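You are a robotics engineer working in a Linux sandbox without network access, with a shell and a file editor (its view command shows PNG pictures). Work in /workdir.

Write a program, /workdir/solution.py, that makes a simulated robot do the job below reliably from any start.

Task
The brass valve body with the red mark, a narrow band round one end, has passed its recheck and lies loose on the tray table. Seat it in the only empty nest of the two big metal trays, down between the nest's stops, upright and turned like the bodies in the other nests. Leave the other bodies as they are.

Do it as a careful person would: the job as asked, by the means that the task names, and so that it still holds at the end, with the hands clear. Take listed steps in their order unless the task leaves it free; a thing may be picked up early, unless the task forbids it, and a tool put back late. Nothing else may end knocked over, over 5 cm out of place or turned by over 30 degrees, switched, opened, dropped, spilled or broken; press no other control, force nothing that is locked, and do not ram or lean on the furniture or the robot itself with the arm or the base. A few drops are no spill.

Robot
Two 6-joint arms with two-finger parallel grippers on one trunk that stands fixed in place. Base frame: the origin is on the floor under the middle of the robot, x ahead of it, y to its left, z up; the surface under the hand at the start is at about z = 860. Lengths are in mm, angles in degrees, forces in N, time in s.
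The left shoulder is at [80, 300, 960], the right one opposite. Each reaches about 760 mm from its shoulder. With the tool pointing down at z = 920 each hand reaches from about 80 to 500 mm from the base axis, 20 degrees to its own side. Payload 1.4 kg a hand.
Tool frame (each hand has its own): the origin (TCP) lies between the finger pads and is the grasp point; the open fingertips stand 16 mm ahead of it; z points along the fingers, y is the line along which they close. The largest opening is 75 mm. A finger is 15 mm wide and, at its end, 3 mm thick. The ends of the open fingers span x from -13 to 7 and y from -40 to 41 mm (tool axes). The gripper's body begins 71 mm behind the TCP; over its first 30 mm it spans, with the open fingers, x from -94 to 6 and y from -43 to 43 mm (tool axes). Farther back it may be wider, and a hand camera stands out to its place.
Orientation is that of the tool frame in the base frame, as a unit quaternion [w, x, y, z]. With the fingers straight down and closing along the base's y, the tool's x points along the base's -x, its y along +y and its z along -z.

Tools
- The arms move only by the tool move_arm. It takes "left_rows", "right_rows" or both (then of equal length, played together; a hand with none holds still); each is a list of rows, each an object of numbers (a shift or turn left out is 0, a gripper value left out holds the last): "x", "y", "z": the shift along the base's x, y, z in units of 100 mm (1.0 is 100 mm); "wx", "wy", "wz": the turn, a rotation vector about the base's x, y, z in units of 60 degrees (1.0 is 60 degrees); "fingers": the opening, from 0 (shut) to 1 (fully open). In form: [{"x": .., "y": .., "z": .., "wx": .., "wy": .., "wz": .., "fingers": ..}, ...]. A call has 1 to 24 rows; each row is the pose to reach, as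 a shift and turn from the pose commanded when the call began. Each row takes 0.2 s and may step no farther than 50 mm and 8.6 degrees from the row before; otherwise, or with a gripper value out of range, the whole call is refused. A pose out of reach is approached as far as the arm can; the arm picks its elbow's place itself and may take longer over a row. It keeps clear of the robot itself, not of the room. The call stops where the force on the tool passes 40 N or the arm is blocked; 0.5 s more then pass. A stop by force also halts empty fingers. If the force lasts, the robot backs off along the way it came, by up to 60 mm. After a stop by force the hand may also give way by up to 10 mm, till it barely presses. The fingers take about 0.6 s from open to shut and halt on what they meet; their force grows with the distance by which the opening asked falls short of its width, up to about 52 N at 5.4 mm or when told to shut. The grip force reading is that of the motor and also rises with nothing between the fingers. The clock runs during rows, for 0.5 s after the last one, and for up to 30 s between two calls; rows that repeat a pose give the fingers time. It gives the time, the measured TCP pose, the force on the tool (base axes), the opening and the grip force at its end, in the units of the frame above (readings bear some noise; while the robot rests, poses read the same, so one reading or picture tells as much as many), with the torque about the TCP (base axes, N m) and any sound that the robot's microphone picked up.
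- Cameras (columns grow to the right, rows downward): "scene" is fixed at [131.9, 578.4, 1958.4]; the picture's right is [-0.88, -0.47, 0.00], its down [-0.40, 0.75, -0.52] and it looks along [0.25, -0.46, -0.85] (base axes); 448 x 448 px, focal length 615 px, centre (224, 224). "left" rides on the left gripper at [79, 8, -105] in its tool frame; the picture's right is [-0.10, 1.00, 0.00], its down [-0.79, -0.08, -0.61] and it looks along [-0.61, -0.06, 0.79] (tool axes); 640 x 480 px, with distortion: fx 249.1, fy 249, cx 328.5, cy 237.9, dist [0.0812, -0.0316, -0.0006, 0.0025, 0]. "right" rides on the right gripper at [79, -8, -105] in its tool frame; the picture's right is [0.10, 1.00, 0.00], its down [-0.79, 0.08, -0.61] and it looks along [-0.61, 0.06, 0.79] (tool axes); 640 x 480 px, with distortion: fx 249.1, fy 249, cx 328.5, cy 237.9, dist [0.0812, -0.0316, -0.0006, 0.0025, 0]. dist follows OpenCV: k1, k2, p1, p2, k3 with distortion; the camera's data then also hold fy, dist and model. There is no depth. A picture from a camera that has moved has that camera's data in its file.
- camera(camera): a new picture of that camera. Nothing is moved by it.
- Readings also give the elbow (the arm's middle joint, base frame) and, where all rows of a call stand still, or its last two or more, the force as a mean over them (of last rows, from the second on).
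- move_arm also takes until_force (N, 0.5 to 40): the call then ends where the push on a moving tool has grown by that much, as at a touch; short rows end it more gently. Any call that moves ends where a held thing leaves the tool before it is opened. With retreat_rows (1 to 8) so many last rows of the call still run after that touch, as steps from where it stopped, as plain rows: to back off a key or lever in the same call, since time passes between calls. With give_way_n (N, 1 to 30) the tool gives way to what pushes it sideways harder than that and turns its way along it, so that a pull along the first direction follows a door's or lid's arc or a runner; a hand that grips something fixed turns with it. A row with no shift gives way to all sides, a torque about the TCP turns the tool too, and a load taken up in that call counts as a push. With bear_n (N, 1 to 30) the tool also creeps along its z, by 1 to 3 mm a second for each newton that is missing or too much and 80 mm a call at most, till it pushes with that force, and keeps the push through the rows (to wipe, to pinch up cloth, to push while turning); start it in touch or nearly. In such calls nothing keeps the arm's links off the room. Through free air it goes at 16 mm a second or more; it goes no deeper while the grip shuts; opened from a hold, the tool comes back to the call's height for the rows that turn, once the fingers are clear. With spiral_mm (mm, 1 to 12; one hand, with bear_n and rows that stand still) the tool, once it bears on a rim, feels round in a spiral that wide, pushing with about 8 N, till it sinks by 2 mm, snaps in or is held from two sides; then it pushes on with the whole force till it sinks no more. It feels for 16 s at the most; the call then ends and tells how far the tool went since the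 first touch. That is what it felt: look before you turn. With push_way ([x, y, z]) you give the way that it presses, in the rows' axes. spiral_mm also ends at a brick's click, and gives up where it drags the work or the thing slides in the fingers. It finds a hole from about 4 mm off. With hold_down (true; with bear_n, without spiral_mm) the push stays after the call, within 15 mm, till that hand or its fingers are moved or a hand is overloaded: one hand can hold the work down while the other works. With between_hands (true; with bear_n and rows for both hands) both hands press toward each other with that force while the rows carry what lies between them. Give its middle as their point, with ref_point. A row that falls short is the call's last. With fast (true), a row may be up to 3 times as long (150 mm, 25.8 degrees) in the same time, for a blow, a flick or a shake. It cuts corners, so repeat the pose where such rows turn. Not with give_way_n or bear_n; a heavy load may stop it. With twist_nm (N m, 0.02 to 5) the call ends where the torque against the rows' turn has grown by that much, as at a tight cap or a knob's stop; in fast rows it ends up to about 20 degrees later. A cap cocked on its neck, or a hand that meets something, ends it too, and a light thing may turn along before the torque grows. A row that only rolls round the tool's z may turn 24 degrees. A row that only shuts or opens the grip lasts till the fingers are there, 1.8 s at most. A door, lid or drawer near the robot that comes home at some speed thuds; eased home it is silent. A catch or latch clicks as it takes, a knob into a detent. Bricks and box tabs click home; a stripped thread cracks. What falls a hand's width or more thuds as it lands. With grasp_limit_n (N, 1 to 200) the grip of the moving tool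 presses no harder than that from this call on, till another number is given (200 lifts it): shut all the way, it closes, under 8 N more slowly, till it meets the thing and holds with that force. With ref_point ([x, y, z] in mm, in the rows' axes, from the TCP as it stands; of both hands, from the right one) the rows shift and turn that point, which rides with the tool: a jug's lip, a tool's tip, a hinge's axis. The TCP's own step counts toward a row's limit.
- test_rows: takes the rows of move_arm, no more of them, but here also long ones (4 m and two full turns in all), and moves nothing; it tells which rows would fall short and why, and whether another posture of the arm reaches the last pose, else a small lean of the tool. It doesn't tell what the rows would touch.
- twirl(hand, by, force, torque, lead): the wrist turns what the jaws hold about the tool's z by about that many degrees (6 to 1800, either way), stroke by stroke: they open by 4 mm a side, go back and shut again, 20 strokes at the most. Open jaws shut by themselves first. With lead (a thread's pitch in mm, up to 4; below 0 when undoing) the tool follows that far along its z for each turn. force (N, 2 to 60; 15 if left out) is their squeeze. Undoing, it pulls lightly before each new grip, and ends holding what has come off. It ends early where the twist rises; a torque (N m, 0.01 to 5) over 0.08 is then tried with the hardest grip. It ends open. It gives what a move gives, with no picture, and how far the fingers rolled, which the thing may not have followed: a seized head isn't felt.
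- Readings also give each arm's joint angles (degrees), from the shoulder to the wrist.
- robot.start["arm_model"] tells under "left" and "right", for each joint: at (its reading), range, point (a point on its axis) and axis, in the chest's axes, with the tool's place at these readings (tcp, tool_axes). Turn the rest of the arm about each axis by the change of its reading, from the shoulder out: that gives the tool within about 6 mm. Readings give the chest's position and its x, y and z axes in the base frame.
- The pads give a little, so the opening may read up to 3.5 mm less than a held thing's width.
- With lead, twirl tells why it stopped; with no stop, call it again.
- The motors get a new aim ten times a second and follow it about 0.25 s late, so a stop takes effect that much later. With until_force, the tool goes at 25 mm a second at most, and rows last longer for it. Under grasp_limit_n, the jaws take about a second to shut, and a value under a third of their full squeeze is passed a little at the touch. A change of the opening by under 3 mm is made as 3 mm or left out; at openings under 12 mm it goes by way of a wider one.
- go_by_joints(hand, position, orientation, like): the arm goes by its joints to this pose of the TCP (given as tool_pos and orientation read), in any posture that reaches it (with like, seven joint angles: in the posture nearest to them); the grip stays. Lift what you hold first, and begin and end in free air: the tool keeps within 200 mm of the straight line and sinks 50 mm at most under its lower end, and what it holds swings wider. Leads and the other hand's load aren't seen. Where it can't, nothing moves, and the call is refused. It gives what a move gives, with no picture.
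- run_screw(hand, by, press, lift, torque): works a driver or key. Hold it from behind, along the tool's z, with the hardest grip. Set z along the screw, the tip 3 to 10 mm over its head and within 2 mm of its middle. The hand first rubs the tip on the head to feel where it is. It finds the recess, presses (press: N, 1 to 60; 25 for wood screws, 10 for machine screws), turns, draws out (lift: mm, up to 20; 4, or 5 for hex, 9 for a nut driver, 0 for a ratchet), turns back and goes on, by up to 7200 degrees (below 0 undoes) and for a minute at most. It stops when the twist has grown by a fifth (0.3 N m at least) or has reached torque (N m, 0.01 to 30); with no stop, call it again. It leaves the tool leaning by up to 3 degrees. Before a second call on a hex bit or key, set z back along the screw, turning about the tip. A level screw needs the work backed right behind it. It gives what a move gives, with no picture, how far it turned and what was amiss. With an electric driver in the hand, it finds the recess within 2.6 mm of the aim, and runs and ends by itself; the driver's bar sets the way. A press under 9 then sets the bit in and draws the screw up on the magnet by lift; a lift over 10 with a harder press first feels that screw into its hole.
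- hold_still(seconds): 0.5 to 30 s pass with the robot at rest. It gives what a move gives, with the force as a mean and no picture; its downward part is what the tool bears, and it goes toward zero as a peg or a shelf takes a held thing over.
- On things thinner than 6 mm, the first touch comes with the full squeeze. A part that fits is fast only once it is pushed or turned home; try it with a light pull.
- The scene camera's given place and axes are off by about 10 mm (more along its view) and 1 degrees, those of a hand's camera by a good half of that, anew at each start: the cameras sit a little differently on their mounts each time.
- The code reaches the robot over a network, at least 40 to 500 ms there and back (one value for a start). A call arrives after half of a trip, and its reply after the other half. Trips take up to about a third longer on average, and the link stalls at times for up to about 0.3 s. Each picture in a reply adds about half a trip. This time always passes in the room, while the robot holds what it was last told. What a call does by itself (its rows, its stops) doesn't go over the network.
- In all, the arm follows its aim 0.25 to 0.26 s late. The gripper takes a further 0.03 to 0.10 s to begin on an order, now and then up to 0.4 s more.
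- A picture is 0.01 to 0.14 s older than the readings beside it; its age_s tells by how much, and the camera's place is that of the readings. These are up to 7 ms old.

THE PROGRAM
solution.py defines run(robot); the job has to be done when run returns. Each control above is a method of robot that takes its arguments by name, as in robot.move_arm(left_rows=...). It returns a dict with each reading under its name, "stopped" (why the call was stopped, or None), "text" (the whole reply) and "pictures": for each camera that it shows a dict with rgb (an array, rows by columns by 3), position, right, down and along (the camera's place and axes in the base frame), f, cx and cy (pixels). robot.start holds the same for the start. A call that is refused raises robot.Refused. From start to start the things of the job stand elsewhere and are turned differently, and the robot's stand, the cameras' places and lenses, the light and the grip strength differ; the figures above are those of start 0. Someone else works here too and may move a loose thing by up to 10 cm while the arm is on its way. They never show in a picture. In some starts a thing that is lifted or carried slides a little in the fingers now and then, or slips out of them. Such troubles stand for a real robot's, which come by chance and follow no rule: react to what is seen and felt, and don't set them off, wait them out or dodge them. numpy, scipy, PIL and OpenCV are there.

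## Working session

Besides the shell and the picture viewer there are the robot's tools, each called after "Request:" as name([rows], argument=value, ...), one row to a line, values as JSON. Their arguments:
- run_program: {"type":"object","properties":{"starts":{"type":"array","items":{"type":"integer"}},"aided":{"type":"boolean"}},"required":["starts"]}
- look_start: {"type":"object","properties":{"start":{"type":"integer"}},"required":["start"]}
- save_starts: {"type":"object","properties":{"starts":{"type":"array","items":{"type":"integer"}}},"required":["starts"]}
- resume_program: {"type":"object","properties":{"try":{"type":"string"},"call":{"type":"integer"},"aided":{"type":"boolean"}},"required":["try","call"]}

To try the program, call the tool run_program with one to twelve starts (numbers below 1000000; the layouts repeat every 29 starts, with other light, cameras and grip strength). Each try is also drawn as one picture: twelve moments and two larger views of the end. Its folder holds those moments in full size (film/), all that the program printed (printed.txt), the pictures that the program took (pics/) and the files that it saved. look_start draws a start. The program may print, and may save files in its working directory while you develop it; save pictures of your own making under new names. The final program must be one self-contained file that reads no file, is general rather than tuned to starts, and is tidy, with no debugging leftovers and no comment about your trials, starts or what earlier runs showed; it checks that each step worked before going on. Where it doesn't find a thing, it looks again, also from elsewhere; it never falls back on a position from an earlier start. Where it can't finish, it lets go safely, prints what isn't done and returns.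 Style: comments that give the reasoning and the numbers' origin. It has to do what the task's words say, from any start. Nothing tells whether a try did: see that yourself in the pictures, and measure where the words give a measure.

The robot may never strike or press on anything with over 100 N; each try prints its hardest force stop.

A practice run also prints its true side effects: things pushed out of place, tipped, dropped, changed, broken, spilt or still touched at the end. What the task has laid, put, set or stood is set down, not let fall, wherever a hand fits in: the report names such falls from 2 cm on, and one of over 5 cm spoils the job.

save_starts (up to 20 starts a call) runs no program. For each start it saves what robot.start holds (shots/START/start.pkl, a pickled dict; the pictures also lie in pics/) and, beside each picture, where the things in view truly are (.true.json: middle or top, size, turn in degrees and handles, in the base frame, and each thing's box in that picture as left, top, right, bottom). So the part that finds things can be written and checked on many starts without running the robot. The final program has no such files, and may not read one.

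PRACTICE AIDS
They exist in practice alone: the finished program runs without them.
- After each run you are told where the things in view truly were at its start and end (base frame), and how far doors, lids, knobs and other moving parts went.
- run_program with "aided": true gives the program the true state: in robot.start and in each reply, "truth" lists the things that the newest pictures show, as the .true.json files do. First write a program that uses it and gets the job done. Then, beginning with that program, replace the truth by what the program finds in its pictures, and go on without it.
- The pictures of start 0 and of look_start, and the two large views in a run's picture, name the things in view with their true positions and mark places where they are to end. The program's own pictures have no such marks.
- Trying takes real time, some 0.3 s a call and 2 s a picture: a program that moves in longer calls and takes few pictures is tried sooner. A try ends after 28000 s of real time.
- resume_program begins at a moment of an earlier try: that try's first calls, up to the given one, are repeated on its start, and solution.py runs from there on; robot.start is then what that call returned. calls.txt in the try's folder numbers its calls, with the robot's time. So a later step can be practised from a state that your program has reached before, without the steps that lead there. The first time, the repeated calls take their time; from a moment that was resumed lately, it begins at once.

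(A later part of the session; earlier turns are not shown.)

View /workdir/dev/a.png

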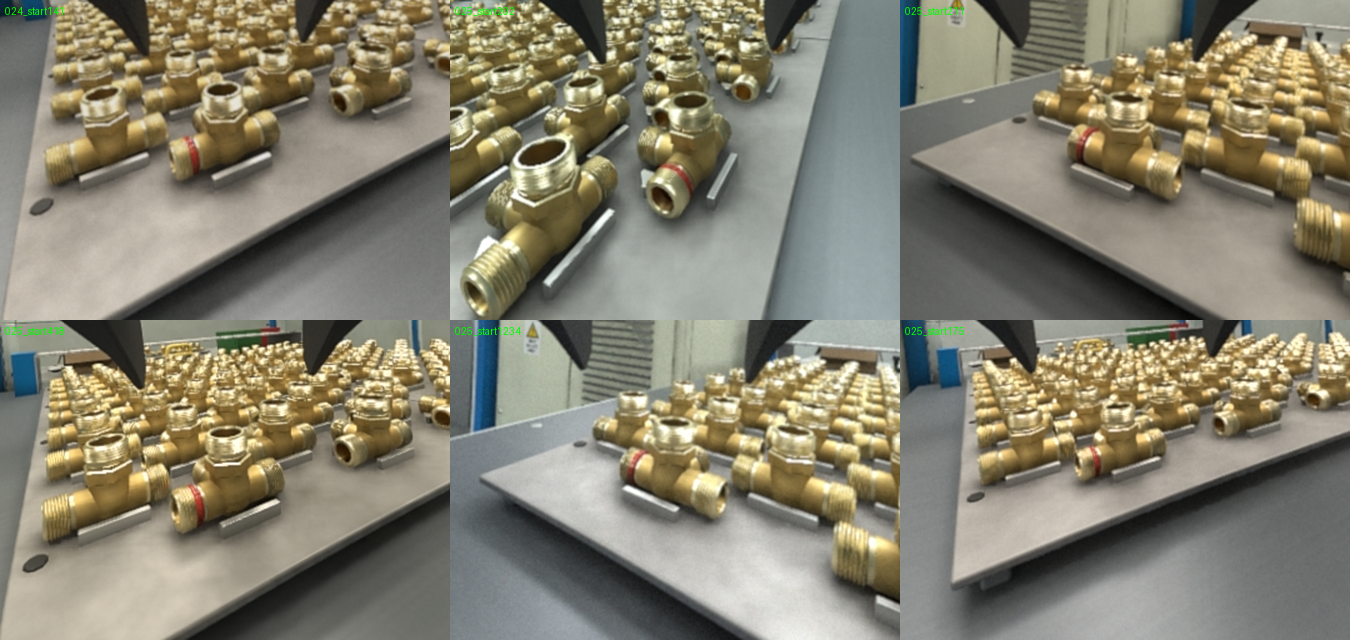

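View /workdir/runs/025_start418/film.png

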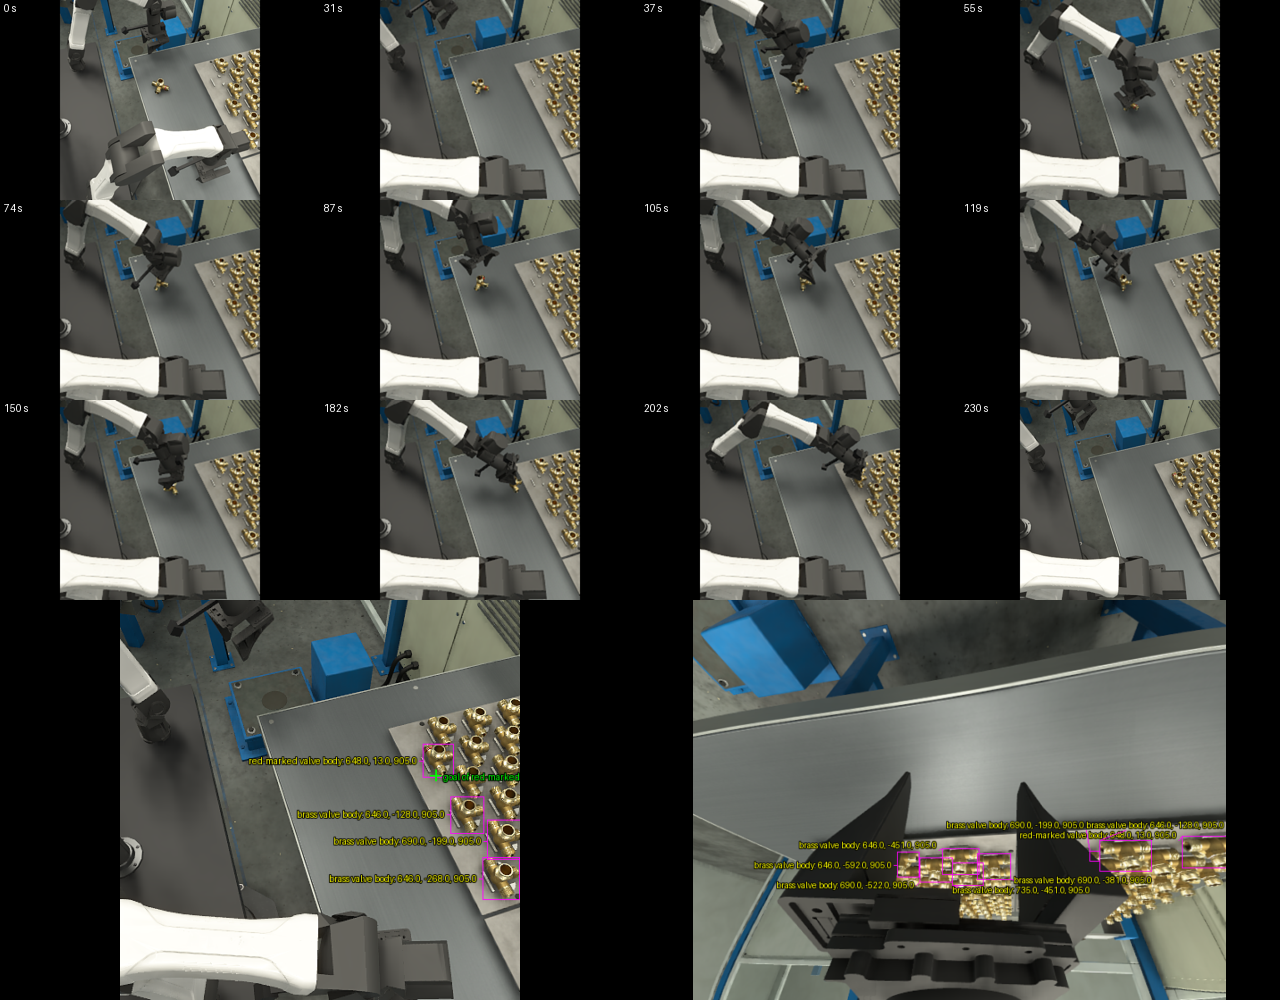

